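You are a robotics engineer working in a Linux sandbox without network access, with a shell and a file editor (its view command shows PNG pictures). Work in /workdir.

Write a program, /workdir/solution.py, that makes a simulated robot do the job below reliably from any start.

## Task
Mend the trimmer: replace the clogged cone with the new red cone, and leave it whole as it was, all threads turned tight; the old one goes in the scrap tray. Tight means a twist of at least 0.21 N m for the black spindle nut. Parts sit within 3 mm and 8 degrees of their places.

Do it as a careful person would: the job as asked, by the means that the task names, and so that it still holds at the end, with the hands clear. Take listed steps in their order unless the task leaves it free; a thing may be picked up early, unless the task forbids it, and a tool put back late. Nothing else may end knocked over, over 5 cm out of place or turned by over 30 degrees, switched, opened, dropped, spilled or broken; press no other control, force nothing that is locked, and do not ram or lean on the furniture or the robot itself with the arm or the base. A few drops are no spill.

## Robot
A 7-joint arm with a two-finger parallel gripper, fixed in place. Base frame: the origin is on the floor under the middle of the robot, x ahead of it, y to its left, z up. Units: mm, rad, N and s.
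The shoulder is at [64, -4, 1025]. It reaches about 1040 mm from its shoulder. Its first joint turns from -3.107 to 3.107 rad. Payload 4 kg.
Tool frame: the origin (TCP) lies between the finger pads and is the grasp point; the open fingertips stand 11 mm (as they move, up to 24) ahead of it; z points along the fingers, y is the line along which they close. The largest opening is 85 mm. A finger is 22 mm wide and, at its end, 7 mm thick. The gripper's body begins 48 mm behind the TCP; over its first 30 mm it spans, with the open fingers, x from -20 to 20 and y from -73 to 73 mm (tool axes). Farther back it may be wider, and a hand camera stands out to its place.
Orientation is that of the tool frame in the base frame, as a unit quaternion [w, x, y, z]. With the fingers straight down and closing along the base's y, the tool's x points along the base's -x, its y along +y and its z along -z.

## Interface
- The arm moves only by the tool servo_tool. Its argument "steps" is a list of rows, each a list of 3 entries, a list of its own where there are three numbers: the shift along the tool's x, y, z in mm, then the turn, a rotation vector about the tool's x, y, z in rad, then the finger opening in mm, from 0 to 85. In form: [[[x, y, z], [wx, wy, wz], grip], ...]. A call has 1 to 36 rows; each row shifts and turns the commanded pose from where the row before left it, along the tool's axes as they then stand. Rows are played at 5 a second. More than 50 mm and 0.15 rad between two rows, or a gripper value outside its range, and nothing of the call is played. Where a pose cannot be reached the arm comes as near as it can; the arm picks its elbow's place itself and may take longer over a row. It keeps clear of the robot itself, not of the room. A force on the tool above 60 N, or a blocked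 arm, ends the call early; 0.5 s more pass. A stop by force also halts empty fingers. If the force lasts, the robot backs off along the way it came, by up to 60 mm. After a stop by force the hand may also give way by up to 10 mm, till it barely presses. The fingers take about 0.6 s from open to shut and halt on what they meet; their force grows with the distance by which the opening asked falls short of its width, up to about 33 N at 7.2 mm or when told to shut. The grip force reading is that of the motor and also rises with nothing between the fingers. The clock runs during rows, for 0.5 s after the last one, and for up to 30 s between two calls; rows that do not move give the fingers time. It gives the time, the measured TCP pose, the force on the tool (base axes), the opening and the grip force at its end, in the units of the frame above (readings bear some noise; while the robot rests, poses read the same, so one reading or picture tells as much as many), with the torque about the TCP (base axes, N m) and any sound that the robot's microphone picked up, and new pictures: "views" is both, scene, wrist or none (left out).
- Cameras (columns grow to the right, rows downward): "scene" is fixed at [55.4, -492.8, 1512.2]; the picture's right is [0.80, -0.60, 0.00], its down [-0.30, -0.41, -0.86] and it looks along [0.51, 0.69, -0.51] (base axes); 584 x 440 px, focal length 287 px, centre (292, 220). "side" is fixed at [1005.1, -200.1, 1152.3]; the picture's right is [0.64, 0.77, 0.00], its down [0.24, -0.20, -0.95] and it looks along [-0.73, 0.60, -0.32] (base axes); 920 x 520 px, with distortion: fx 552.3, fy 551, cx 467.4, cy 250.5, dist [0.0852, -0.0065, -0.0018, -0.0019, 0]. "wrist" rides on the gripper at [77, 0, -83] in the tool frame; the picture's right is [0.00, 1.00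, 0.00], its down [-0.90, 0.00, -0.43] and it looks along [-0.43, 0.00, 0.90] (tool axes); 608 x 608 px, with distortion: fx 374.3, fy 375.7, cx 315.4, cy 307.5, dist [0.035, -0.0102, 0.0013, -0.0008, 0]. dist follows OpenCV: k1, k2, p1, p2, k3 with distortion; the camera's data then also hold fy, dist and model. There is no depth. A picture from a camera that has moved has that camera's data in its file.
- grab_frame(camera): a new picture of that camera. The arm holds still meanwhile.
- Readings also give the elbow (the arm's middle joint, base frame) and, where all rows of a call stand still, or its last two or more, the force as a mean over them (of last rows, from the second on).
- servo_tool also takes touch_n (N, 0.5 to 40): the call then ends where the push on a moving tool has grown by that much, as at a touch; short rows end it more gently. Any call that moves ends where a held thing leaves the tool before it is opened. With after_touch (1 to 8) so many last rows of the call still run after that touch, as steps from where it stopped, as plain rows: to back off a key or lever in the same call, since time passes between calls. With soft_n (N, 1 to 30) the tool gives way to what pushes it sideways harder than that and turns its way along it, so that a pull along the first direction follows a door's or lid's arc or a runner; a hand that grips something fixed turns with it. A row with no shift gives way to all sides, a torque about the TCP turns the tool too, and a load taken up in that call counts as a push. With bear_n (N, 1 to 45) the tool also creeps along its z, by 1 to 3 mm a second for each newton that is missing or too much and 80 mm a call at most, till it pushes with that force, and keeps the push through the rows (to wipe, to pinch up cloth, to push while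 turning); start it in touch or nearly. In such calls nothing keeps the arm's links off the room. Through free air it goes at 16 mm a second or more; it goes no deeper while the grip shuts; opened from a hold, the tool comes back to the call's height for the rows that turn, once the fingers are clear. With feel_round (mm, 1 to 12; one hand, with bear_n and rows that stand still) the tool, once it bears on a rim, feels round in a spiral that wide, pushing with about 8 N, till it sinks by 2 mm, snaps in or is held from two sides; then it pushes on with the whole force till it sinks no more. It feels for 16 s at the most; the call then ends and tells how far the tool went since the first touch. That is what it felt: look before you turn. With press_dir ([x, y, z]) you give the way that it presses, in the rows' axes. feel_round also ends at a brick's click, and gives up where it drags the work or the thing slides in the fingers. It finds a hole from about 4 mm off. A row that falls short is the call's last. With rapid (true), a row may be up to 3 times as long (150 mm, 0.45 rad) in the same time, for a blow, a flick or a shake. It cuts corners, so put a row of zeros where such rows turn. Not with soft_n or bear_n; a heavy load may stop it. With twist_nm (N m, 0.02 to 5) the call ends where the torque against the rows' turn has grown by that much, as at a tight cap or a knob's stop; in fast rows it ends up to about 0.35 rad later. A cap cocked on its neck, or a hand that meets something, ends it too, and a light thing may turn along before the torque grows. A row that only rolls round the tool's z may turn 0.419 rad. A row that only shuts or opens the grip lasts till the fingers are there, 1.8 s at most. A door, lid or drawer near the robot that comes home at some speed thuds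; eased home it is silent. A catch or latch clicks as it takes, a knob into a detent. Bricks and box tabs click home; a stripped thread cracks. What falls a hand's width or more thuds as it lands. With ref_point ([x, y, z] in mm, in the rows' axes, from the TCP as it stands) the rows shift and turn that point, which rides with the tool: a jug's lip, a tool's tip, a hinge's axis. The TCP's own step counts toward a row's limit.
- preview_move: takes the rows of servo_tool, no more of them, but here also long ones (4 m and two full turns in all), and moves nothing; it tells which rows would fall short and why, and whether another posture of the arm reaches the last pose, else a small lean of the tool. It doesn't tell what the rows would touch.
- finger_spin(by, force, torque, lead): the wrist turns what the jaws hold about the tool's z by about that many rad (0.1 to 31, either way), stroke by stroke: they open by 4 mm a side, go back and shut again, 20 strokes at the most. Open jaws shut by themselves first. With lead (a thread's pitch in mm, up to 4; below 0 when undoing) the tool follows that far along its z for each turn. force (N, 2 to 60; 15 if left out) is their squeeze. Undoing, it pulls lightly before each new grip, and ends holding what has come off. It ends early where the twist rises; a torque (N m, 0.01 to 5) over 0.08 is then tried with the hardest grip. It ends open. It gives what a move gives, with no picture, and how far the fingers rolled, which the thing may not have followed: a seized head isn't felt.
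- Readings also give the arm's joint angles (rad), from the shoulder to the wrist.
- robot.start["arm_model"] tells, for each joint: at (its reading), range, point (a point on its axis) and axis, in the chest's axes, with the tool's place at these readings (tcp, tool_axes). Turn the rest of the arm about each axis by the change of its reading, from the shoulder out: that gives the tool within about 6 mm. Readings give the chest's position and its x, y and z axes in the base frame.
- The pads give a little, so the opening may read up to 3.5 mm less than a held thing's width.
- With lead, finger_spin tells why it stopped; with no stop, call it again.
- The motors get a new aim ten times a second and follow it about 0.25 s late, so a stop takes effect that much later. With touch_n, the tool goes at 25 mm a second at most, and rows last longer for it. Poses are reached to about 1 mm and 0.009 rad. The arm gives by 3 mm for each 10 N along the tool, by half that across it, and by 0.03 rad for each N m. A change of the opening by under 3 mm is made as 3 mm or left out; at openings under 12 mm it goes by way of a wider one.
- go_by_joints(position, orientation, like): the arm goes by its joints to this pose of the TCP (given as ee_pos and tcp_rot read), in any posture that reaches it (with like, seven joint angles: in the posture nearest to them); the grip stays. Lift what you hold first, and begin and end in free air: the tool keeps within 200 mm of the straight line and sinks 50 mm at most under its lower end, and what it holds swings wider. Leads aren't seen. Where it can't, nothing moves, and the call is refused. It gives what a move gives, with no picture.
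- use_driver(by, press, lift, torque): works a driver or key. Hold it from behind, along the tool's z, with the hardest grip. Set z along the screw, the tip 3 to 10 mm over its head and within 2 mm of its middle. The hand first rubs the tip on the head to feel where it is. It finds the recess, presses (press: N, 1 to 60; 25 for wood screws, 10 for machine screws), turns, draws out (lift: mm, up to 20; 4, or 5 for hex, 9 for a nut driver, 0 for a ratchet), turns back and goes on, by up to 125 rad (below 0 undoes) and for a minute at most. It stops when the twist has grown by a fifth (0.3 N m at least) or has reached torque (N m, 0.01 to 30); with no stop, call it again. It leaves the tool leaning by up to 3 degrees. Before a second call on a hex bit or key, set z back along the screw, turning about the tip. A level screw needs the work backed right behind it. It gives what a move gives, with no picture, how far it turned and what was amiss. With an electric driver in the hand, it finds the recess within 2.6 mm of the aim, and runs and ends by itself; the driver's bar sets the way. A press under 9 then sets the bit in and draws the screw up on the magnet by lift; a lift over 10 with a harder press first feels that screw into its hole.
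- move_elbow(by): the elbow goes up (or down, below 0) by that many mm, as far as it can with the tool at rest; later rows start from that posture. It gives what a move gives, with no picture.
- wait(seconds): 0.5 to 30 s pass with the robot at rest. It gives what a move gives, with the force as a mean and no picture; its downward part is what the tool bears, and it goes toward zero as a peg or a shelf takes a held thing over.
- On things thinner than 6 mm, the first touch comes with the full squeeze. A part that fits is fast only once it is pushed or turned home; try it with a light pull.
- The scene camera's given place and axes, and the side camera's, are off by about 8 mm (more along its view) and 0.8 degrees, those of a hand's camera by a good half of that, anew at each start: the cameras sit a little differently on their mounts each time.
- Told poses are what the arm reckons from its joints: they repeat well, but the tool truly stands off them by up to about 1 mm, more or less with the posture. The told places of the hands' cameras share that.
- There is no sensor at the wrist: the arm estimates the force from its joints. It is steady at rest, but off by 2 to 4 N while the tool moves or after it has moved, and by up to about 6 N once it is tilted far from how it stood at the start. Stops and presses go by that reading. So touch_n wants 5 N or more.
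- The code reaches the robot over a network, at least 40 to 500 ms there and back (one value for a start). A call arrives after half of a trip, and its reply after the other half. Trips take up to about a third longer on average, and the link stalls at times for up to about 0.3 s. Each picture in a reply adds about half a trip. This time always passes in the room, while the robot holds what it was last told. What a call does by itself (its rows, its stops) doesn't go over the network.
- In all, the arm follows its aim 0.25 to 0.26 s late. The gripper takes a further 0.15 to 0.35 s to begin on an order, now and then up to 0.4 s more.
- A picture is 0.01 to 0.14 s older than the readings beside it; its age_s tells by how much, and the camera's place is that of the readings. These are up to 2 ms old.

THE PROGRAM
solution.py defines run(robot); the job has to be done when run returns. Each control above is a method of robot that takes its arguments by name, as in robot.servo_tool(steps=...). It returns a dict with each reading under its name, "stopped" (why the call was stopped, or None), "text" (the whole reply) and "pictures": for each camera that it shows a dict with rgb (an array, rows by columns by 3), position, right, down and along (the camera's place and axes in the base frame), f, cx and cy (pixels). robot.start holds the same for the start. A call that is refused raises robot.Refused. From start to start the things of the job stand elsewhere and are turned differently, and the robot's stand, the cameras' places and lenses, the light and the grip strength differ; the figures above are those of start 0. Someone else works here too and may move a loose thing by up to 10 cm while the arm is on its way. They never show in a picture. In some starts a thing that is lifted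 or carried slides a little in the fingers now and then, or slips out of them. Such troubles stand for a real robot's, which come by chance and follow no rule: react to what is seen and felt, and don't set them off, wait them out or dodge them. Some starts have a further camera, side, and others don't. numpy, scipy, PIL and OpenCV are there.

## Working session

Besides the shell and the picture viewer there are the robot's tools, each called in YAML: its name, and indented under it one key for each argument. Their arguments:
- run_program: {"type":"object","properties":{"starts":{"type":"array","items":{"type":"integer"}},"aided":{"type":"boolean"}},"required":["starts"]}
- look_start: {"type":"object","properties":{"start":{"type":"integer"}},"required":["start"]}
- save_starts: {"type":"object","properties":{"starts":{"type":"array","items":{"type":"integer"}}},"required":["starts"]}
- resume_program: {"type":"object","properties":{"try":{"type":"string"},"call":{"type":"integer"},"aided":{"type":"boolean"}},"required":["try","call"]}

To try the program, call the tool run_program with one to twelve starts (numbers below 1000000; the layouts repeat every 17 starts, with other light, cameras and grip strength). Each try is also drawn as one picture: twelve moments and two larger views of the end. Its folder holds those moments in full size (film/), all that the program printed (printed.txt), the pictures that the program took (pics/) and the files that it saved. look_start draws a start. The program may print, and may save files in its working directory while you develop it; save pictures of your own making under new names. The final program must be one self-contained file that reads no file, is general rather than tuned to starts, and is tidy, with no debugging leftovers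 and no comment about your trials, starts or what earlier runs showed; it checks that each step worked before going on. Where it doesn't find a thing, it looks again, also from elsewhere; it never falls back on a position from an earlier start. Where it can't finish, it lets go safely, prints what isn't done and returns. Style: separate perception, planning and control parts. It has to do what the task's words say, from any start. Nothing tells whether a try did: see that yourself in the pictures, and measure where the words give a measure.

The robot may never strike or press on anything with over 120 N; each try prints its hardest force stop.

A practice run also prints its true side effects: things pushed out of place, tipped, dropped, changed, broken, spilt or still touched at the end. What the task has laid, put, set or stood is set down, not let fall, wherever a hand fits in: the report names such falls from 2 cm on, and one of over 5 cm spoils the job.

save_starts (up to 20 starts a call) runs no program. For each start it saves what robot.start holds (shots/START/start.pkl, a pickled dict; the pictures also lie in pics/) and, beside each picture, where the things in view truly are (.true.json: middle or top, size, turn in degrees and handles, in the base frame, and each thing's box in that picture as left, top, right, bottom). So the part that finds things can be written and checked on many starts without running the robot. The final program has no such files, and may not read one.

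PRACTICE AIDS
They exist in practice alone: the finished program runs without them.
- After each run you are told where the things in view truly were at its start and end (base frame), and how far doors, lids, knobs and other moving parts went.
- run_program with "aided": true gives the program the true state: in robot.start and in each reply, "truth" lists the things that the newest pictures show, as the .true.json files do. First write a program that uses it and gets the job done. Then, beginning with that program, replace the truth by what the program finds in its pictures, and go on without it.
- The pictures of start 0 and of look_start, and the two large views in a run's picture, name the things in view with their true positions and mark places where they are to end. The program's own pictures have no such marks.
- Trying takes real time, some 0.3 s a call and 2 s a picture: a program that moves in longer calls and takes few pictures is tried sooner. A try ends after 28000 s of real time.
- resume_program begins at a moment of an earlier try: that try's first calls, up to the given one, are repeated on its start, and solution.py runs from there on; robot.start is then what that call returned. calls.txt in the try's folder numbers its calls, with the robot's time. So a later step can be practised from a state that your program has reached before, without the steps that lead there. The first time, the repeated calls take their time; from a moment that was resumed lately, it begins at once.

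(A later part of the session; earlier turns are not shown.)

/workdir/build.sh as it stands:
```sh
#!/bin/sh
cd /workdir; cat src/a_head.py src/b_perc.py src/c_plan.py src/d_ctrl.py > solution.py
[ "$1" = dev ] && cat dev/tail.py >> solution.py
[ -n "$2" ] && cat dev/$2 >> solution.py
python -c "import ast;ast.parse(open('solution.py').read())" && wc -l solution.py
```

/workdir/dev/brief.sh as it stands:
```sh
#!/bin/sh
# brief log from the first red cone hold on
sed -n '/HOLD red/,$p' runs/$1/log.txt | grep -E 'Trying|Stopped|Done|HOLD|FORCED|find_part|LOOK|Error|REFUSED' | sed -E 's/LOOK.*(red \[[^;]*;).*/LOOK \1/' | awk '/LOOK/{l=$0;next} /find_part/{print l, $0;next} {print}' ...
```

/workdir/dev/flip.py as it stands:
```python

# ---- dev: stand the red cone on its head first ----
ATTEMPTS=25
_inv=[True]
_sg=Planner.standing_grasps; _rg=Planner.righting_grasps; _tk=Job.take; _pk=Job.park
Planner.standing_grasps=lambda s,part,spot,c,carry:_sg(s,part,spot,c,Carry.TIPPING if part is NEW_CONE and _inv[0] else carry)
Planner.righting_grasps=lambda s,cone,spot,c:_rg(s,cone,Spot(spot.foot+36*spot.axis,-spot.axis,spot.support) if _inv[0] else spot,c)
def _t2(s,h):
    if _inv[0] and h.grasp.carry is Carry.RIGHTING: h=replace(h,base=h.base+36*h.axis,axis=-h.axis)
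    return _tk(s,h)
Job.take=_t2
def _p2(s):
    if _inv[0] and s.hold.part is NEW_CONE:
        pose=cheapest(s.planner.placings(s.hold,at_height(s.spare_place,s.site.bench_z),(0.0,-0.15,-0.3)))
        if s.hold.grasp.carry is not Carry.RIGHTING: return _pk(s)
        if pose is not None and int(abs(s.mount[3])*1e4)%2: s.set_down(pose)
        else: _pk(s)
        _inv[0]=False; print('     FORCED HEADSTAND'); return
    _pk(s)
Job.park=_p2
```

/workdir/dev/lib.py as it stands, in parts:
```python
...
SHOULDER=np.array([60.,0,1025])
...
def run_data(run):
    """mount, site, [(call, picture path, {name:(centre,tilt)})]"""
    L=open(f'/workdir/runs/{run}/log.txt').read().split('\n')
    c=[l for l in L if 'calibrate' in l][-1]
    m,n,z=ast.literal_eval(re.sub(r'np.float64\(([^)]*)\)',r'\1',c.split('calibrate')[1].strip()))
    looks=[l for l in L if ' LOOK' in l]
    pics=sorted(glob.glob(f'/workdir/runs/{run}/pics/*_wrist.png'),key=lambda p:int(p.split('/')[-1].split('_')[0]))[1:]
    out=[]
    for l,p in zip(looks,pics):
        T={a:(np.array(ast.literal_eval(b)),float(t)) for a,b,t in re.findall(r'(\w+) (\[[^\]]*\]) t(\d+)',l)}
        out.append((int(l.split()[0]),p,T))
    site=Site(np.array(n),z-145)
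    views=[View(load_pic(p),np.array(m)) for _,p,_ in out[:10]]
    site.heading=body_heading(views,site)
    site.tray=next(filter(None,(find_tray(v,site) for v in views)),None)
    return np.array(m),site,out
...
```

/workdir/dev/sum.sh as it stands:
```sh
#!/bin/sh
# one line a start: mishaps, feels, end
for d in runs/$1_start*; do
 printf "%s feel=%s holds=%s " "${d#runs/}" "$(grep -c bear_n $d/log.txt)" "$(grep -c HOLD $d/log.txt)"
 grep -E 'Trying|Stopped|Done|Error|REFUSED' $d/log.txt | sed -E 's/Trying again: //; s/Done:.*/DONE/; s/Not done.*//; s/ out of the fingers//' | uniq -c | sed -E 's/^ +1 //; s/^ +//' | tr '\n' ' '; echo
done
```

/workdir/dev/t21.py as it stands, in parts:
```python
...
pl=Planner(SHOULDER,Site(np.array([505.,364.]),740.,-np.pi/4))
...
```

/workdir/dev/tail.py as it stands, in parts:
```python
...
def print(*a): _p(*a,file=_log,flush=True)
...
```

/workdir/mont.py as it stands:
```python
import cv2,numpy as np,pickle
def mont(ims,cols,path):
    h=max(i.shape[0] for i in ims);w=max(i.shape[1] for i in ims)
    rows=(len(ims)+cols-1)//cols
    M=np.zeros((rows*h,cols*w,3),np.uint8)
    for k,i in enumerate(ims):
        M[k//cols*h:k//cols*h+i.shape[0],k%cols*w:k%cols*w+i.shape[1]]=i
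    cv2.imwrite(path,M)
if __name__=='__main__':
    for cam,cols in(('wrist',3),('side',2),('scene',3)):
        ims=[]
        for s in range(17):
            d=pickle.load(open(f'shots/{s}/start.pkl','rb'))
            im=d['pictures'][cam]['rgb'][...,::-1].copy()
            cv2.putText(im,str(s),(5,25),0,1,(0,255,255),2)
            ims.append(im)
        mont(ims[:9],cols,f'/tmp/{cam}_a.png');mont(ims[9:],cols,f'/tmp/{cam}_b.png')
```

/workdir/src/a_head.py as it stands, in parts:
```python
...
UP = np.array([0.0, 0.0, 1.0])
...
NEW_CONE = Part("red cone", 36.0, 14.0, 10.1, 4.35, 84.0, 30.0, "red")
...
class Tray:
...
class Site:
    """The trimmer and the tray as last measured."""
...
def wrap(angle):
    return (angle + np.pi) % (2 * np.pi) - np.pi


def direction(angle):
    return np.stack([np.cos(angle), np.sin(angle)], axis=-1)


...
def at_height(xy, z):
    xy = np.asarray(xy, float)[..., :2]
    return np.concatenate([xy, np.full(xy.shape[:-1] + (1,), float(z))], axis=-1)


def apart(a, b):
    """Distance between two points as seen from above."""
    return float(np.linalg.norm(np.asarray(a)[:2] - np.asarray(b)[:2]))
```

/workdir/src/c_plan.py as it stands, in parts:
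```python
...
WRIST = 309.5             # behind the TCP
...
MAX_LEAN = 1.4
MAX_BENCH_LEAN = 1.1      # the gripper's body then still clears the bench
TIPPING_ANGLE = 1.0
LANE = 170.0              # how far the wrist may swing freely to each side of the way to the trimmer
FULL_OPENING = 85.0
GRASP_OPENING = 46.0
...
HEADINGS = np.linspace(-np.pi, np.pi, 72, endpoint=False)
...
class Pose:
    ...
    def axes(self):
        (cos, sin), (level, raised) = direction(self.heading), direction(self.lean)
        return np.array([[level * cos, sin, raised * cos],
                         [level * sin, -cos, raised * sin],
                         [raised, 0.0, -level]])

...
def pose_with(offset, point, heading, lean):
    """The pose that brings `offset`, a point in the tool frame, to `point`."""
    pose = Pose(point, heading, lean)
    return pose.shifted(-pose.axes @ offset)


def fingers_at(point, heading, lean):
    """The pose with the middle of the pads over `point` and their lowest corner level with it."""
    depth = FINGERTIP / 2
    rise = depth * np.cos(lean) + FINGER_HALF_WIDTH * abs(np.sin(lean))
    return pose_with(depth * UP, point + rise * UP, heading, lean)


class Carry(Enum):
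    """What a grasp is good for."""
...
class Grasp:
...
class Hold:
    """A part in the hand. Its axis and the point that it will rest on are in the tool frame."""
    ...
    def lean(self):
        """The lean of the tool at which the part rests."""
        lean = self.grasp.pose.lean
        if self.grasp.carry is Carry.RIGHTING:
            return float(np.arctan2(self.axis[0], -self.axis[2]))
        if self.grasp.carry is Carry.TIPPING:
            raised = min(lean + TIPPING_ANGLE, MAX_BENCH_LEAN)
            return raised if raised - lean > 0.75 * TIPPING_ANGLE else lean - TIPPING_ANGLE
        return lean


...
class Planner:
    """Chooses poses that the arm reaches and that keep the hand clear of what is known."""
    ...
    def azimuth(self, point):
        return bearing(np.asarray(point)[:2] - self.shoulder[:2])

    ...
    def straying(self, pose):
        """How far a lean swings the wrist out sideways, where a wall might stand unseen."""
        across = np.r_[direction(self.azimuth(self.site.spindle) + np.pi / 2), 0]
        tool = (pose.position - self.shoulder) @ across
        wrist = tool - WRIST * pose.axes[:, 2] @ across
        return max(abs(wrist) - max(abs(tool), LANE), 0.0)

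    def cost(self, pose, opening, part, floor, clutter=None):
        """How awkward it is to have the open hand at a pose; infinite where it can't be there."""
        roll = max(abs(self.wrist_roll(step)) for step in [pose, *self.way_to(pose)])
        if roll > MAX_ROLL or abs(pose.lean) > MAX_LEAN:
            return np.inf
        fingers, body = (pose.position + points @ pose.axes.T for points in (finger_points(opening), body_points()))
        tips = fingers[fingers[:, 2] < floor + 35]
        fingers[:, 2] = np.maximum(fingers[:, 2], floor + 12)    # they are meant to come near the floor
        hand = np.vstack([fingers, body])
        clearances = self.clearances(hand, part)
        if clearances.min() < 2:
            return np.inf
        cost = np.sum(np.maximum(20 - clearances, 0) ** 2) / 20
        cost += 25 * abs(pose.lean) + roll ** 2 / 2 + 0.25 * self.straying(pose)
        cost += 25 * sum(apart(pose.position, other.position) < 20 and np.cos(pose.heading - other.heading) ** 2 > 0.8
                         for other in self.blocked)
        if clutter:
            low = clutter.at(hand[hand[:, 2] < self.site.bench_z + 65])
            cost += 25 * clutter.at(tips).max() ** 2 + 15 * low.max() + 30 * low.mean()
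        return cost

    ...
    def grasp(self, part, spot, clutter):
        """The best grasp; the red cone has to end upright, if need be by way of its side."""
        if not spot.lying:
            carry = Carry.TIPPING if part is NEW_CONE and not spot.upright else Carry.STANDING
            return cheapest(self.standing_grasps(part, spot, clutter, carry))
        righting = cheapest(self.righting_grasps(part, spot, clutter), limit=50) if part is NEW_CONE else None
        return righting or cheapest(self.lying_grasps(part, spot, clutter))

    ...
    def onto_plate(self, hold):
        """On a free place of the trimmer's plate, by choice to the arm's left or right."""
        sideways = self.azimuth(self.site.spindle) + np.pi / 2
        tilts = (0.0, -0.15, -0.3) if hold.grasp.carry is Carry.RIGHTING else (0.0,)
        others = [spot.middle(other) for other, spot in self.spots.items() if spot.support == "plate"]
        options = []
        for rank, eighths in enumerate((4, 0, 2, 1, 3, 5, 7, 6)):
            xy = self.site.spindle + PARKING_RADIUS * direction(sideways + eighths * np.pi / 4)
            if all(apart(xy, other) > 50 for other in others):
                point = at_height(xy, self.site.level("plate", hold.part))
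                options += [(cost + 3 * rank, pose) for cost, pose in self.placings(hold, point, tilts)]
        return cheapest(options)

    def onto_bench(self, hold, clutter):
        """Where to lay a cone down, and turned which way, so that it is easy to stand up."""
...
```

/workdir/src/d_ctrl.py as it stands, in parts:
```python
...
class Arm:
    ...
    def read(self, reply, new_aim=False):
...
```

run_program:
  starts: [79,84,85,86]
  aided: true

```text
start 79: the program ran to its end; ended at 915 s after 281 calls; force stops 0; side effects: none; picture: runs/017_start79/film.png
truly, at the start (base frame, mm): red cone middle [483.0, 516.0, 758.0], turned 61.0 degrees; steel flange middle [612.0, 329.0, 864.0], turned -45.0 degrees; black spindle nut middle [612.0, 329.0, 877.0], turned -45.0 degrees; clogged cone middle [612.0, 329.0, 842.0], turned -45.0 degrees; scrap tray top [735.0, 184.0, 744.0], turned -45.0 degrees; arch trimmer middle [612.0, 329.0, 811.0], turned -45.0 degrees
truly, at the end (base frame, mm): red cone middle [612.0, 329.0, 842.0], turned 94.0 degrees; steel flange middle [611.0, 329.0, 864.0], turned -45.0 degrees; black spindle nut middle [612.0, 329.0, 877.0], turned -51.0 degrees; clogged cone middle [737.0, 183.0, 762.0], turned -147.0 degrees; scrap tray top [735.0, 184.0, 744.0], turned -45.0 degrees; arch trimmer middle [612.0, 329.0, 811.0], turned -45.0 degrees; cast brush middle [735.0, 410.0, 748.0], turned -37.0 degrees; dial middle [615.0, 559.0, 788.0], turned to 0.0 degrees (shut 0.0, open 355.0); scrap tray middle [735.0, 184.0, 752.0], turned -45.0 degrees; kitchen timer middle [615.0, 559.0, 757.0], turned -45.0 degrees; bath time dial middle [854.0, 579.0, 775.0], turned to 0.0 degrees (shut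 0.0, open 270.0); bath go key middle [889.0, 553.0, 775.0], slid to -0.0 (shut 0.0, open 2.0); curing time dial middle [645.0, 716.0, 825.0], turned to 0.0 degrees (shut 0.0, open 270.0); kitchen scale middle [962.0, 297.0, 749.0], turned -45.0 degrees; bath lid middle [891.0, 637.0, 880.0], turned -45.0 degrees
truly, parts that move: kitchen scale tare button slides from 0 (shut) to 2 (open) mm: -0 at the start, -0 to -0 on the way, -0 at the end; dial turns from 0 (shut) to 355 (open) degrees: 0 at the start, 0 to 0 on the way, 0 at the end; bath time dial turns from 0 (shut) to 270 (open) degrees: 0 at the start, 0 to 0 on the way, 0 at the end; curing time dial turns from 0 (shut) to 270 (open) degrees: 0 at the start, 0 to 0 on the way, 0 at the end; bath go key slides from 0 (shut) to 2 (open) mm: -0 at the start, -0 to -0 on the way, -0 at the end; top blue cabinet drawer slides from 0 (shut) to 315 (open) mm: 0 at the start, 0 to 0 on the way, 0 at the end; start key slides from 0 (shut) to 2 (open) mm: -0 at the start, -0 to -0 on the way, -0 at the end; curing box door turns from 0 (shut) to 115 (open) degrees: 0 at the start, 0 to 0 on the way, 0 at the end

start 84: the program ran to its end; ended at 703 s after 256 calls; force stops 0; side effects: none; picture: runs/017_start84/film.png
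truly, at the start (base frame, mm): red cone middle [374.0, 685.0, 758.0], turned -152.0 degrees; steel flange middle [541.0, 470.0, 864.0], turned -45.0 degrees; black spindle nut middle [541.0, 470.0, 877.0], turned -45.0 degrees; clogged cone middle [541.0, 470.0, 842.0], turned -45.0 degrees; scrap tray top [665.0, 326.0, 744.0], turned -45.0 degrees; arch trimmer middle [541.0, 470.0, 811.0], turned -45.0 degrees
truly, at the end (base frame, mm): red cone middle [93.0, 745.0, 752.0], turned -146.0 degrees; steel flange middle [512.0, 500.0, 824.0], turned 45.0 degrees; black spindle nut middle [570.0, 439.0, 828.0], turned 149.0 degrees; clogged cone middle [666.0, 324.0, 762.0], turned -120.0 degrees; scrap tray top [665.0, 326.0, 744.0], turned -45.0 degrees; arch trimmer middle [541.0, 470.0, 811.0], turned -45.0 degrees; scrap tray middle [665.0, 326.0, 752.0], turned -45.0 degrees; cast brush middle [664.0, 552.0, 748.0], turned -37.0 degrees; kitchen scale tare button middle [869.0, 339.0, 759.0], slid to -0.0 (shut 0.0, open 2.0); kitchen scale middle [891.0, 439.0, 749.0], turned -45.0 degrees; dial middle [544.0, 700.0, 788.0], turned to 0.0 degrees (shut 0.0, open 355.0); kitchen timer middle [544.0, 700.0, 757.0], turned -45.0 degrees; bath go key middle [818.0, 695.0, 775.0], slid to -0.0 (shut 0.0, open 2.0); bath time dial middle [783.0, 720.0, 775.0], turned to 0.0 degrees (shut 0.0, open 270.0)
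truly, parts that move: kitchen scale tare button slides from 0 (shut) to 2 (open) mm: -0 at the start, -0 to -0 on the way, -0 at the end; dial turns from 0 (shut) to 355 (open) degrees: 0 at the start, 0 to 0 on the way, 0 at the end; bath time dial turns from 0 (shut) to 270 (open) degrees: 0 at the start, 0 to 0 on the way, 0 at the end; bath go key slides from 0 (shut) to 2 (open) mm: -0 at the start, -0 to -0 on the way, -0 at the end; curing time dial turns from 0 (shut) to 270 (open) degrees: 0 at the start, 0 to 0 on the way, 0 at the end; top blue cabinet drawer slides from 0 (shut) to 315 (open) mm: 0 at the start, 0 to 0 on the way, 0 at the end; curing box door turns from 0 (shut) to 115 (open) degrees: 0 at the start, 0 to 0 on the way, 0 at the end; start key slides from 0 (shut) to 2 (open) mm: -0 at the start, -0 to -0 on the way, -0 at the end

start 85: the program ran to its end; ended at 1026 s after 308 calls; force stops 0; side effects: none; picture: runs/017_start85/film.png
truly, at the start (base frame, mm): red cone middle [409.0, 604.0, 758.0], turned -16.0 degrees; steel flange middle [505.0, 364.0, 864.0], turned -45.0 degrees; black spindle nut middle [505.0, 364.0, 877.0], turned -45.0 degrees; clogged cone middle [505.0, 364.0, 842.0], turned -45.0 degrees; scrap tray top [629.0, 219.0, 744.0], turned -45.0 degrees
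truly, at the end (base frame, mm): red cone middle [506.0, 364.0, 842.0], turned -164.0 degrees; steel flange middle [505.0, 364.0, 864.0], turned -37.0 degrees; black spindle nut middle [505.0, 364.0, 877.0], turned -46.0 degrees; clogged cone middle [628.0, 220.0, 762.0], turned 40.0 degrees; scrap tray top [629.0, 219.0, 744.0], turned -45.0 degrees; arch trimmer middle [505.0, 364.0, 811.0], turned -45.0 degrees; cast brush middle [629.0, 446.0, 748.0], turned -37.0 degrees; dial middle [509.0, 594.0, 788.0], turned to 1.0 degrees (shut 0.0, open 355.0); scrap tray middle [629.0, 219.0, 752.0], turned -45.0 degrees; kitchen timer middle [509.0, 594.0, 757.0], turned -45.0 degrees; bath time dial middle [748.0, 614.0, 775.0], turned to 0.0 degrees (shut 0.0, open 270.0); bath go key middle [783.0, 588.0, 775.0], slid to -0.0 (shut 0.0, open 2.0); curing time dial middle [539.0, 751.0, 825.0], turned to 0.0 degrees (shut 0.0, open 270.0); kitchen scale tare button middle [834.0, 233.0, 759.0], slid to -0.0 (shut 0.0, open 2.0); kitchen scale middle [855.0, 333.0, 749.0], turned -45.0 degrees; bath lid middle [785.0, 672.0, 880.0], turned -45.0 degrees
truly, parts that move: dial turns from 0 (shut) to 355 (open) degrees: 0 at the start, 0 to 2.3 on the way, 1 at the end; bath time dial turns from 0 (shut) to 270 (open) degrees: 0 at the start, 0 to 0 on the way, 0 at the end; curing time dial turns from 0 (shut) to 270 (open) degrees: 0 at the start, 0 to 0 on the way, 0 at the end; bath go key slides from 0 (shut) to 2 (open) mm: -0 at the start, -0 to -0 on the way, -0 at the end; kitchen scale tare button slides from 0 (shut) to 2 (open) mm: -0 at the start, -0 to -0 on the way, -0 at the end; top blue cabinet drawer slides from 0 (shut) to 315 (open) mm: 0 at the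 start, 0 to 0 on the way, 0 at the end; start key slides from 0 (shut) to 2 (open) mm: -0 at the start, -0 to -0 on the way, -0 at the end; curing box door turns from 0 (shut) to 115 (open) degrees: 0 at the start, 0 to 0 on the way, 0 at the end

start 86: the program ran to its end; ended at 948 s after 254 calls; force stops 0; side effects: none; picture: runs/017_start86/film.png
truly, at the start (base frame, mm): red cone middle [394.0, 518.0, 758.0], turned 156.0 degrees; steel flange middle [611.0, 400.0, 864.0], turned -45.0 degrees; black spindle nut middle [611.0, 400.0, 877.0], turned -45.0 degrees; clogged cone middle [611.0, 400.0, 842.0], turned -45.0 degrees; scrap tray top [735.0, 255.0, 744.0], turned -45.0 degrees
truly, at the end (base frame, mm): red cone middle [611.0, 400.0, 842.0], turned 59.0 degrees; steel flange middle [612.0, 400.0, 864.0], turned -42.0 degrees; black spindle nut middle [611.0, 400.0, 877.0], turned -50.0 degrees; clogged cone middle [734.0, 258.0, 762.0], turned 36.0 degrees; scrap tray top [735.0, 255.0, 744.0], turned -45.0 degrees; arch trimmer middle [611.0, 400.0, 811.0], turned -45.0 degrees; cast brush middle [735.0, 481.0, 748.0], turned -37.0 degrees; scrap tray middle [735.0, 255.0, 752.0], turned -45.0 degrees; dial middle [615.0, 630.0, 788.0], turned to 0.0 degrees (shut 0.0, open 355.0); kitchen timer middle [615.0, 630.0, 757.0], turned -45.0 degrees; bath time dial middle [854.0, 650.0, 775.0], turned to 0.0 degrees (shut 0.0, open 270.0); curing time dial middle [645.0, 787.0, 825.0], turned to 0.0 degrees (shut 0.0, open 270.0); bath go key middle [889.0, 624.0, 775.0], slid to -0.0 (shut 0.0, open 2.0); kitchen scale tare button middle [940.0, 268.0, 759.0], slid to -0.0 (shut 0.0, open 2.0); kitchen scale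 middle [962.0, 368.0, 749.0], turned -45.0 degrees; bath lid middle [891.0, 707.0, 880.0], turned -45.0 degrees
truly, parts that move: kitchen scale tare button slides from 0 (shut) to 2 (open) mm: -0 at the start, -0 to -0 on the way, -0 at the end; dial turns from 0 (shut) to 355 (open) degrees: 0 at the start, 0 to 0 on the way, 0 at the end; bath time dial turns from 0 (shut) to 270 (open) degrees: 0 at the start, 0 to 0 on the way, 0 at the end; bath go key slides from 0 (shut) to 2 (open) mm: -0 at the start, -0 to -0 on the way, -0 at the end; curing time dial turns from 0 (shut) to 270 (open) degrees: 0 at the start, 0 to 0 on the way, 0 at the end; top blue cabinet drawer slides from 0 (shut) to 315 (open) mm: 0 at the start, 0 to 0 on the way, 0 at the end; start key slides from 0 (shut) to 2 (open) mm: -0 at the start, -0 to -0 on the way, -0 at the end; curing box door turns from 0 (shut) to 115 (open) degrees: 0 at the start, 0 to 0 on the way, 0 at the end
```

```bash
cd /workdir && dev/sum.sh 017; grep -n leant runs/017*/log.txt | cut -c1-260; dev/brief.sh 017_start84 | cut -c1-130 | uniq -f1 -c | head -50; echo; dev/brief.sh 017_start85 | head -24
```

```text
017_start79 feel=3 holds=12 the clogged cone slipped. the red cone slipped. DONE 
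017_start84 feel=0 holds=9 the red cone slipped. the hand didn't get where it was going. 3 the red cone slipped. Stopped: the red cone is nowhere in sight.  
017_start85 feel=5 holds=12 the red cone isn't where it was. the red cone slipped. the red cone came down on something. the red cone slipped. DONE 
017_start86 feel=3 holds=10 DONE 
runs/017_start84/log.txt:176:149 servo 8 t487.4 [269.9, 631.5, 950.6] F[-2.7, 3.5, 1.2] w25.3/40.0 q[0.4, 1.0, 0.8, 1.3, -1.9] e1233 the wrist leant on something, up to 37 N | stops so far: 1 | stopped in row 8: the arm was blocked; the commanded pose is now t
runs/017_start84/log.txt:177:150 servo 1 t489.4 [268.5, 627.7, 946.3] F[-2.9, 3.9, 2.9] w25.3/39.3 q[0.4, 1.1, 0.8, 1.3, -1.9] e1230 the wrist leant on something, up to 64 N | hardest press of base, trunk or arm so far: 56 N | stops so far: 2 | stopped in row 
      1  HOLD red cone TIPPING [-6.4 0. 31.4] 0.3 1.1 25.6
      1 116 LOOK red [393.0, 591.0, 752.0] t96; ('red cone', ('bench', [411.1, 588.5, 753.7], [-0.99, 0.13, -0.11]))
      1  HOLD red cone RIGHTING [-18.1 -0.2 17.1] 0.0 1.46 26.4
      1 Trying again: the red cone slipped out of the fingers.
      1 133 LOOK red [362.0, 685.0, 758.0] t0; ('red cone', ('bench', [362.8, 684.5, 739.7], ''))
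      1  HOLD red cone TIPPING [-6.9 -0. 32.5] 0.3 1.1 25.6
      1 Trying again: the hand didn't get where it was going.
      1 168 LOOK red [332.0, 607.0, 752.0] t96; ('red cone', ('bench', [349.1, 612.9, 753.7], [-0.93, -0.36, -0.11]))
      1  HOLD red cone RIGHTING [-17.7 -0. 17.1] 0.0 1.46 25.6
      1 Trying again: the red cone slipped out of the fingers.
      2 186 LOOK red [231.0, 571.0, 752.0] t96; ('red cone', None)
      1 190 LOOK red [231.0, 571.0, 752.0] t96; ('red cone', ('bench', [245.8, 560.8, 753.7], [-0.8, 0.59, -0.11]))
      1 192 LOOK red [231.0, 571.0, 752.0] t96; ('red cone', ('bench', [245.1, 560.0, 753.7], [-0.79, 0.6, -0.11]))
      1  HOLD red cone LYING [-5.2 0. 26.9] 0.0 0.0 36.0
      1 Trying again: the red cone slipped out of the fingers.
      1 205 LOOK red [229.0, 577.0, 752.0] t96; ('red cone', ('bench', [244.1, 565.5, 753.7], [-0.8, 0.59, -0.11]))
      1  HOLD red cone LYING [-4.8 0. 26.8] 0.0 0.0 36.0
      1 Trying again: the red cone slipped out of the fingers.
     20 216 LOOK red [93.0, 745.0, 752.0] t96; ('red cone', None)
      1 Stopped: the red cone is nowhere in sight. Not done: put on the red cone; put on the flange; screw the nut on tight.

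 HOLD red cone TIPPING [ 0.8 -0. 29.5] 0.0 1.0 26.0
131 LOOK red [334.0, 642.0, 752.0] t96; ('red cone', ('bench', [317.7, 650.6, 753.6], [0.88, -0.46, -0.11]))
 HOLD red cone LYING [-2.8 -0. 28.2] 0.2 0.2 36.1
Trying again: the red cone slipped out of the fingers.
146 LOOK red [440.0, 559.0, 752.0] t96; ('red cone', ('bench', [455.4, 548.9, 753.6], [-0.82, 0.57, -0.11]))
148 LOOK red [440.0, 559.0, 752.0] t96; ('red cone', ('bench', [455.3, 549.0, 753.6], [-0.81, 0.58, -0.11]))
 HOLD red cone LYING [-0.1 0. 26. ] 0.0 0.0 42.3
165 LOOK red [389.0, 585.0, 752.0] t96; ('red cone', ('bench', [406.5, 578.9, 753.6], [-0.94, 0.32, -0.11]))
 HOLD red cone RIGHTING [-15.7 0. 22. ] -0.2 1.26 25.5
Trying again: the red cone came down on something.
 FORCED HEADSTAND
197 LOOK red [409.0, 603.0, 758.0] t180; ('red cone', ('bench', [410.0, 602.6, 775.6], [-0.0, -0.0, -1.0]))
 HOLD red cone TIPPING [-2.3 0. 31. ] 0.15 1.1 27.2
Trying again: the red cone slipped out of the fingers.
213 LOOK red [392.0, 584.0, 752.0] t96; ('red cone', ('bench', [376.9, 575.4, 753.6], [0.87, 0.47, -0.11]))
 HOLD red cone RIGHTING [-18.3 -0. 12.9] 0.0 1.68 25.2
234 LOOK red [472.0, 340.0, 838.0] t0; ('red cone', ('plate', [473.7, 339.9, 819.6], ''))
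 HOLD red cone STANDING [-0.9 -0. 30. ] 0.0 0.0 25.5
255 LOOK red [506.0, 364.0, 842.0] t0; ('red cone', ('spindle', [506.3, 364.7, 823.6], ''))
257 LOOK red [506.0, 364.0, 842.0] t0; ('flange', ('plate', [480.9, 396.2, 819.6], ''))
 HOLD flange STANDING [-0.5 0. 25. ] 0.0 0.0 24.4
278 LOOK red [506.0, 364.0, 842.0] t0; ('flange', ('spindle', [506.3, 364.7, 859.6], ''))
280 LOOK red [506.0, 364.0, 842.0] t0; ('spindle nut', ('plate', [532.9, 332.1, 819.6], ''))
 HOLD spindle nut STANDING [-0.1 0. 26.7] 0.0 0.0 28.8
```

```bash
cd /workdir && for f in runs/01[3-7]*/log.txt; do grep -E 'HOLD|slipped|FORCED' $f | awk -v f=$f '/HOLD/{if(p)print f,p,"ok"; p=$0; next} /slipped/{if(p)print f,p,"SLIP"; p=""} /FORCED DROP/{if(p)print f,p,"forced";p=""} END{if(p)print f,p,"ok"}'; done > /tmp/holds.txt; grep LYING /tmp/holds.txt | sed -E 's/ +/ /g; s/runs.//; s/.log.txt HOLD//'; echo; awk '{print $3,$5,$NF}' /tmp/holds.txt | sed -E 's/\[.* / /' | sort | uniq -c; sed -n '/^192/,/^206/p' runs/017_start84/log.txt | cut -c1-200
```

```text
013_start51 red cone LYING [ 0.2 -0. 26.6] 0.0 0.0 36.0 ok
013_start51 red cone LYING [ 3.5 0. 28.3] -0.2 -0.2 26.5 SLIP
013_start55 red cone LYING [ 0.3 0. 27.1] 0.0 0.0 36.0 ok
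014_start62 red cone LYING [-2.4 -0. 27.5] 0.2 0.2 25.9 ok
014_start65 red cone LYING [-0.6 -0. 27.2] 0.0 0.0 36.0 ok
014_start65 red cone LYING [-3.5 -0. 28.4] 0.2 0.2 25.5 ok
014_start69 red cone LYING [-1.5 0. 29.6] -0.2 -0.2 26.5 SLIP
014_start69 red cone LYING [-3.8 0. 28.5] 0.2 0.2 26.9 ok
014_start74 red cone LYING [ 4.3 0. 28.3] -0.2 -0.2 25.6 SLIP
014_start74 red cone LYING [-3.1 0. 28.4] 0.2 0.2 25.9 ok
014_start74 red cone LYING [-2.1 0. 29.7] -0.2 -0.2 42.9 ok
014_start75 red cone LYING [-3.8 -0. 28.7] 0.2 0.2 37.3 ok
015_start64 red cone LYING [ 3.8 0. 28.6] -0.2 -0.2 26.1 ok
016_start83 red cone LYING [ 1.4 -0. 28.9] 0.2 0.2 24.5 ok
017_start84 red cone LYING [-5.2 0. 26.9] 0.0 0.0 36.0 SLIP
017_start84 red cone LYING [-4.8 0. 26.8] 0.0 0.0 36.0 SLIP
017_start85 red cone LYING [-2.8 -0. 28.2] 0.2 0.2 36.1 SLIP
017_start85 red cone LYING [-0.1 0. 26. ] 0.0 0.0 42.3 ok

      2 clogged STANDING SLIP
     29 clogged STANDING ok
     53 flange  ok
      6 red LYING SLIP
     12 red LYING ok
      6 red RIGHTING SLIP
     35 red RIGHTING ok
      4 red STANDING SLIP
     22 red STANDING forced
     24 red STANDING ok
      4 red TIPPING SLIP
     16 red TIPPING ok
     54 spindle STANDING ok
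192 LOOK spindle [570.0, 439.0, 828.0] t0; steel [512.0, 500.0, 824.0] t0; clogged [666.0, 324.0, 762.0] t0; red [231.0, 571.0, 752.0] t96;
     find_part ('red cone', ('bench', [245.1, 560.0, 753.7], [-0.79, 0.6, -0.11]))
193 servo 2 t574.7 [233.0, 574.3, 939.2] F[-2.2, -0.9, -1.4] w85.1/0.0 q[-0.5, 1.0, 0.3, 1.4, -0.5] e1313 hardest press of base, trunk or arm so far: 56 N | stops so far: 2
194 move_ 0{'by': 200} t575.9 [233.2, 574.4, 939.5] F[-2.1, -0.5, -0.6] w85.1/0.1 q[-0.4, 1.0, 0.3, 1.3, -0.5] e1317 out of reach, approached as far as the arm can: row 1 | hardest press of base, trun
195 servo 1 t577.2 [233.2, 574.3, 939.5] F[-2.2, -0.5, -0.6] w56.3/0.1 q[-0.4, 1.0, 0.3, 1.3, -0.5] e1317 hardest press of base, trunk or arm so far: 56 N | stops so far: 2
196 servo 4{'touch_n': 8} t583.1 [234.1, 574.5, 810.6] F[0.2, 0.7, 1.3] w56.3/0.0 q[-0.3, 1.2, 0.3, 1.1, -0.5] e1275 hardest press of base, trunk or arm so far: 56 N | stops so far: 2
197 LOOK spindle [570.0, 439.0, 828.0] t0; steel [512.0, 500.0, 824.0] t0; clogged [666.0, 324.0, 762.0] t0; red [231.0, 571.0, 752.0] t96;
     find_in_place ('red cone', ('bench', [244.8, 559.0, 753.7], [-0.79, 0.61, -0.11]), [0.16])
198 servo 2{'touch_n': 6} t585.9 [233.3, 574.2, 766.6] F[1.2, -1.2, 0.6] w56.3/0.0 q[-0.3, 1.2, 0.3, 0.9, -0.6] e1256 hardest press of base, trunk or arm so far: 56 N | stops so far: 2
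199 servo 1 t587.6 [233.2, 574.0, 766.3] F[1.5, -0.9, 0.2] w36.0/39.9 q[-0.3, 1.2, 0.3, 0.9, -0.6] e1256 hardest press of base, trunk or arm so far: 56 N | stops so far: 2
     HOLD red cone LYING [-5.2  0.  26.9] 0.0 0.0 36.0
200 servo 7 t589.4 [232.8, 574.0, 914.4] F[-0.5, -0.5, -1.8] w0.0/30.4 q[-0.3, 1.1, 0.2, 1.3, -0.5] e1314 hardest press of base, trunk or arm so far: 56 N | stops so far: 2 | stopped in row 7: the hel
Trying again: the red cone slipped out of the fingers.
201 servo 2 t590.4 [233.1, 574.4, 939.9] F[0.2, 0.3, -0.6] w0.0/30.9 q[-0.3, 1.0, 0.2, 1.3, -0.5] e1320 hardest press of base, trunk or arm so far: 56 N | stops so far: 2
202 move_ 0{'by': 200} t591.7 [233.4, 574.3, 939.7] F[0.9, 0.9, -0.4] w0.0/31.6 q[-0.2, 1.0, 0.1, 1.3, -0.4] e1325 out of reach, approached as far as the arm can: row 1 | hardest press of base, trunk 
203 servo 1 t593.1 [233.4, 574.3, 939.7] F[0.9, 0.9, -0.4] w85.1/0.0 q[-0.2, 1.0, 0.1, 1.3, -0.4] e1325 hardest press of base, trunk or arm so far: 56 N | stops so far: 2
204 servo 10 t595.8 [232.0, 573.8, 939.5] F[0.5, -1.5, 1.2] w85.1/0.1 q[-0.5, 1.0, 0.3, 1.4, 0.8] e1314 hardest press of base, trunk or arm so far: 56 N | stops so far: 2
205 LOOK spindle [570.0, 439.0, 828.0] t0; steel [512.0, 500.0, 824.0] t0; clogged [666.0, 324.0, 762.0] t0; red [229.0, 577.0, 752.0] t96;
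     find_part ('red cone', ('bench', [244.1, 565.5, 753.7], [-0.8, 0.59, -0.11]))
206 servo 10 t600.5 [232.8, 580.1, 940.0] F[0.7, -0.4, -0.3] w85.1/0.0 q[-0.2, 1.0, 0.1, 1.3, -0.4] e1319 hardest press of base, trunk or arm so far: 56 N | stops so far: 2
```

```bash
cd /workdir && python - <<'E'
def sub(p,a,b):
    s=open(p).read(); assert s.count(a)==1,(p,a); open(p,'w').write(s.replace(a,b))
p='src/c_plan.py'
sub(p,"""MAX_BENCH_LEAN = 1.1      # the gripper's body then still clears the bench
TIPPING_ANGLE = 1.0
LANE = 170.0              # how far the wrist may swing freely to each side of the way to the trimmer
""","""TIPPING_TILTS = (0.85, -0.7)
LANE = (170.0, 360.0)     # how far the wrist swings aside of the way to the trimmer: freely, and at most
""")
sub(p,"""        lean = self.grasp.pose.lean
        if self.grasp.carry is Carry.RIGHTING:
            return float(np.arctan2(self.axis[0], -self.axis[2]))
        if self.grasp.carry is Carry.TIPPING:
            raised = min(lean + TIPPING_ANGLE, MAX_BENCH_LEAN)
            return raised if raised - lean > 0.75 * TIPPING_ANGLE else lean - TIPPING_ANGLE
        return lean
""","""        if self.grasp.carry is Carry.RIGHTING:
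            return float(np.arctan2(self.axis[0], -self.axis[2]))
        return self.grasp.pose.lean
""")
sub(p,"""        \"\"\"How far a lean swings the wrist out sideways, where a wall might stand unseen.\"\"\"
        across = np.r_[direction(self.azimuth(self.site.spindle) + np.pi / 2), 0]
        tool = (pose.position - self.shoulder) @ across
        wrist = tool - WRIST * pose.axes[:, 2] @ across
        return max(abs(wrist) - max(abs(tool), LANE), 0.0)
""","""        \"\"\"The cost of a lean that swings the wrist out sideways, where a wall might stand unseen.\"\"\"
        across = np.r_[direction(self.azimuth(self.site.spindle) + np.pi / 2), 0]
        tool = (pose.position - self.shoulder) @ across
        wrist = abs(tool - WRIST * pose.axes[:, 2] @ across)
        if wrist > max(abs(tool) + 20, LANE[1]):
            return np.inf
        return max(wrist - max(abs(tool), LANE[0]), 0.0) / 4
""")
sub(p,"0.25 * self.straying(pose)","self.straying(pose)")
sub(p,"""        options = []
        for point, heading in product(sorted(points, key=clutter.crowding)[:8], HEADINGS[::3]):
            pose = pose_with(hold.base, point, heading, hold.lean)
""","""        tilts = TIPPING_TILTS if hold.grasp.carry is Carry.TIPPING else (0.0,)
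        options = []
        for point, heading, tilt in product(sorted(points, key=clutter.crowding)[:8], HEADINGS[::3], tilts):
            pose = pose_with(hold.base, point, heading, hold.lean + tilt)
""")
E
cat > dev/t23.py <<'E'
from lib import *
import pickle
class C:
    def __init__(s,p): s.place=p
    def at(s,p): return np.zeros(len(p))
    def crowding(s,p): return apart(p,s.place)/100
for s in range(17):
    sp,hd,tr,home=pickle.load(open(f'/tmp/lay{s}.pkl','rb'))
    site=Site(sp,740.,hd,Tray(tr,hd+np.pi/2)); pl=Planner(SHOULDER,site); out=[]
    for lean in (0,-0.3,0.15,0.3,0.6):
        gp=fingers_at(at_height(home,746),0,lean)
        h=Hold(NEW_CONE,Grasp(gp,Carry.TIPPING),gp.axes.T@(at_height(home,740)-gp.position),gp.axes.T@-UP)
        p=pl.onto_bench(h,C(at_height(home,740)))
        out.append(p and (round(p.lean-lean,2),round(float(wrap(p.heading-pl.azimuth(p.position))),1),round(float(pl.straying(p))*4)))
    print(s,*out)
E
cd dev && python t23.py; python t21.py | cut -c1-150 | sed 's/np.float64//g' | tail -17
```

```text
0 (0.85, 1.3, 0) (0.85, 0.2, 0) (-0.7, -1.8, 0) (-0.7, -1.6, 0) (-0.7, -1.6, 0)
1 (0.85, 0.9, 0) (0.85, 0.6, 0) (-0.7, -2.0, 0) (-0.7, -1.2, 0) (-0.7, 2.1, 18)
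2 (-0.7, 2.4, 78) (0.85, -0.2, 0) (-0.7, 2.4, 62) (-0.7, 2.4, 45) (-0.7, 1.7, 3)
3 (-0.7, -2.6, 0) (0.85, -0.7, 20) (-0.7, 2.4, 2) (-0.7, 2.4, 0) (-0.7, 1.0, 2)
4 (0.85, 0.8, 0) (0.85, -0.3, 0) (-0.7, -2.4, 0) (-0.7, -2.4, 0) (-0.7, -0.8, 0)
5 (-0.7, 2.5, 14) (0.85, -0.6, 31) (-0.7, 2.5, 2) (-0.7, 2.3, 10) (-0.7, 1.5, 0)
6 (-0.7, 2.6, 42) (0.85, -0.6, 33) (-0.7, 2.6, 32) (-0.7, 2.6, 21) (-0.7, 2.6, 0)
7 (-0.7, -1.7, 0) (0.85, -1.4, 71) (-0.7, -1.7, 0) (-0.7, -1.7, 0) (-0.7, -1.7, 0)
8 (0.85, -0.7, 89) (0.85, -0.2, 0) (-0.7, 2.5, 58) (-0.7, 2.5, 41) (-0.7, 2.5, 2)
9 (-0.7, 2.3, 97) (0.85, -0.3, 0) (-0.7, 2.3, 78) (-0.7, 2.3, 57) (-0.7, 2.1, 1)
10 (-0.7, 2.5, 62) (0.85, -0.4, 3) (-0.7, 2.5, 49) (-0.7, 2.5, 34) (-0.7, 1.8, 1)
11 (0.85, 0.7, 0) (0.85, 0.4, 0) (-0.7, -2.4, 0) (-0.7, -2.4, 0) (-0.7, -1.6, 0)
12 (-0.7, -2.6, 0) (0.85, -0.2, 0) (-0.7, -2.6, 0) (-0.7, -2.6, 0) (-0.7, -0.7, 0)
13 (-0.7, 2.4, 68) (0.85, -0.2, 0) (-0.7, 2.4, 52) (-0.7, 2.4, 35) (-0.7, 2.4, 0)
14 (-0.7, 2.4, 78) (0.85, -0.2, 0) (-0.7, 2.4, 59) (-0.7, 2.4, 38) (-0.7, 2.1, 3)
15 (-0.7, 2.6, 47) (0.85, 1.3, 0) (-0.7, -0.8, 0) (-0.7, -0.6, 0) (-0.7, 2.6, 4)
16 (0.85, 0.7, 0) (0.85, -0.4, 0) (-0.7, -1.7, 0) (-0.7, -1.7, 0) (-0.7, -1.7, 0)
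0 575 ('tray', 610, 0.0) ('red', 698, 0.15, 0.6) (1.38, (-1.49), -2.57) (0.98, (1.08), 2.59)
1 681 ('tray', 722, 0.15) ('red', 616, 0.0, 1.0) (1.38, (-1.08), -2.59) (0.98, (0.69), 2.57)
2 575 ('tray', 610, 0.0) ('red', 626, 0.0, 0.9) (1.38, (-1.49), -2.57) (0.98, (1.08), 2.59)
3 594 ('tray', 657, 0.0) ('red', 519, 0.0, 1.0) (1.38, (-1.41), -2.57) (0.98, (0.98), 2.6)
4 673 ('tray', 687, 0.0) ('red', 642, 0.0, 0.9) (1.38, (-1.14), -2.56) (0.98, (-0.7), -2.59)
5 533 ('tray', 588, 0.0) ('red', 489, 0.0, 0.9) (1.38, (-1.65), -2.6) (0.98, (-1.3), -2.58)
6 505 ('tray', 526, 0.0) ('red', 551, 0.0, 0.9) (1.38, (-1.68), -2.41) (0.98, (-1.59), -2.58)
7 524 ('tray', 529, 0.0) ('red', 414, 0.15, 0.5) (1.38, (-1.67), -2.35) (0.98, (-1.33), -2.6)
8 626 ('tray', 657, 0.0) ('red', 663, 0.0, 0.5) (1.38, (-1.32), -2.54) (0.98, (-0.88), -2.58)
9 605 ('tray', 620, 0.0) ('red', 634, 0.0, 0.5) (1.38, (-1.33), -2.59) (0.98, (-0.98), -2.57)
10 631 ('tray', 676, 0.0) ('red', 620, 0.0, 0.5) (1.38, (-1.24), -2.59) (0.98, (-0.89), -2.56)
11 643 ('tray', 700, 0.15) ('red', 667, 0.0, 0.5) (1.38, (-1.25), -2.55) (0.98, (-0.81), -2.58)
12 626 ('tray', 657, 0.0) ('red', 605, 0.0, 0.6) (1.38, (-1.32), -2.54) (0.98, (-0.88), -2.58)
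13 626 ('tray', 657, 0.0) ('red', 603, 0.0, 0.6) (1.38, (-1.32), -2.54) (0.98, (-0.88), -2.58)
14 673 ('tray', 687, 0.0) ('red', 670, 0.0, 0.5) (1.38, (-1.14), -2.56) (0.98, (-0.7), -2.59)
15 573 ('tray', 592, 0.0) ('red', 545, 0.0, 0.6) (1.38, (-1.49), -2.57) (0.98, (1.08), 2.59)
16 673 ('tray', 687, 0.0) ('red', 754, 0.3, 0.3) (1.38, (-1.14), -2.56) (0.98, (-0.7), -2.59)
```

```bash
cd /workdir && sed -i 's/^ATTEMPTS=25/ATTEMPTS=25\n_ob=Planner.onto_bench\ndef _o2(s,h,c):\n    global TIPPING_TILTS\n    k=TIPPING_TILTS\n    if _inv[0]: TIPPING_TILTS=(0.95,-0.95)\n    r=_ob(s,h,c); TIPPING_TILTS=k; r=r or _ob(s,h,c); print("     onto_bench",r and (r.position.round(),round(r.lean,2))); return r\nPlanner.onto_bench=_o2/' dev/flip.py && ./build.sh dev flip.py
```

```text
1369 solution.py
```

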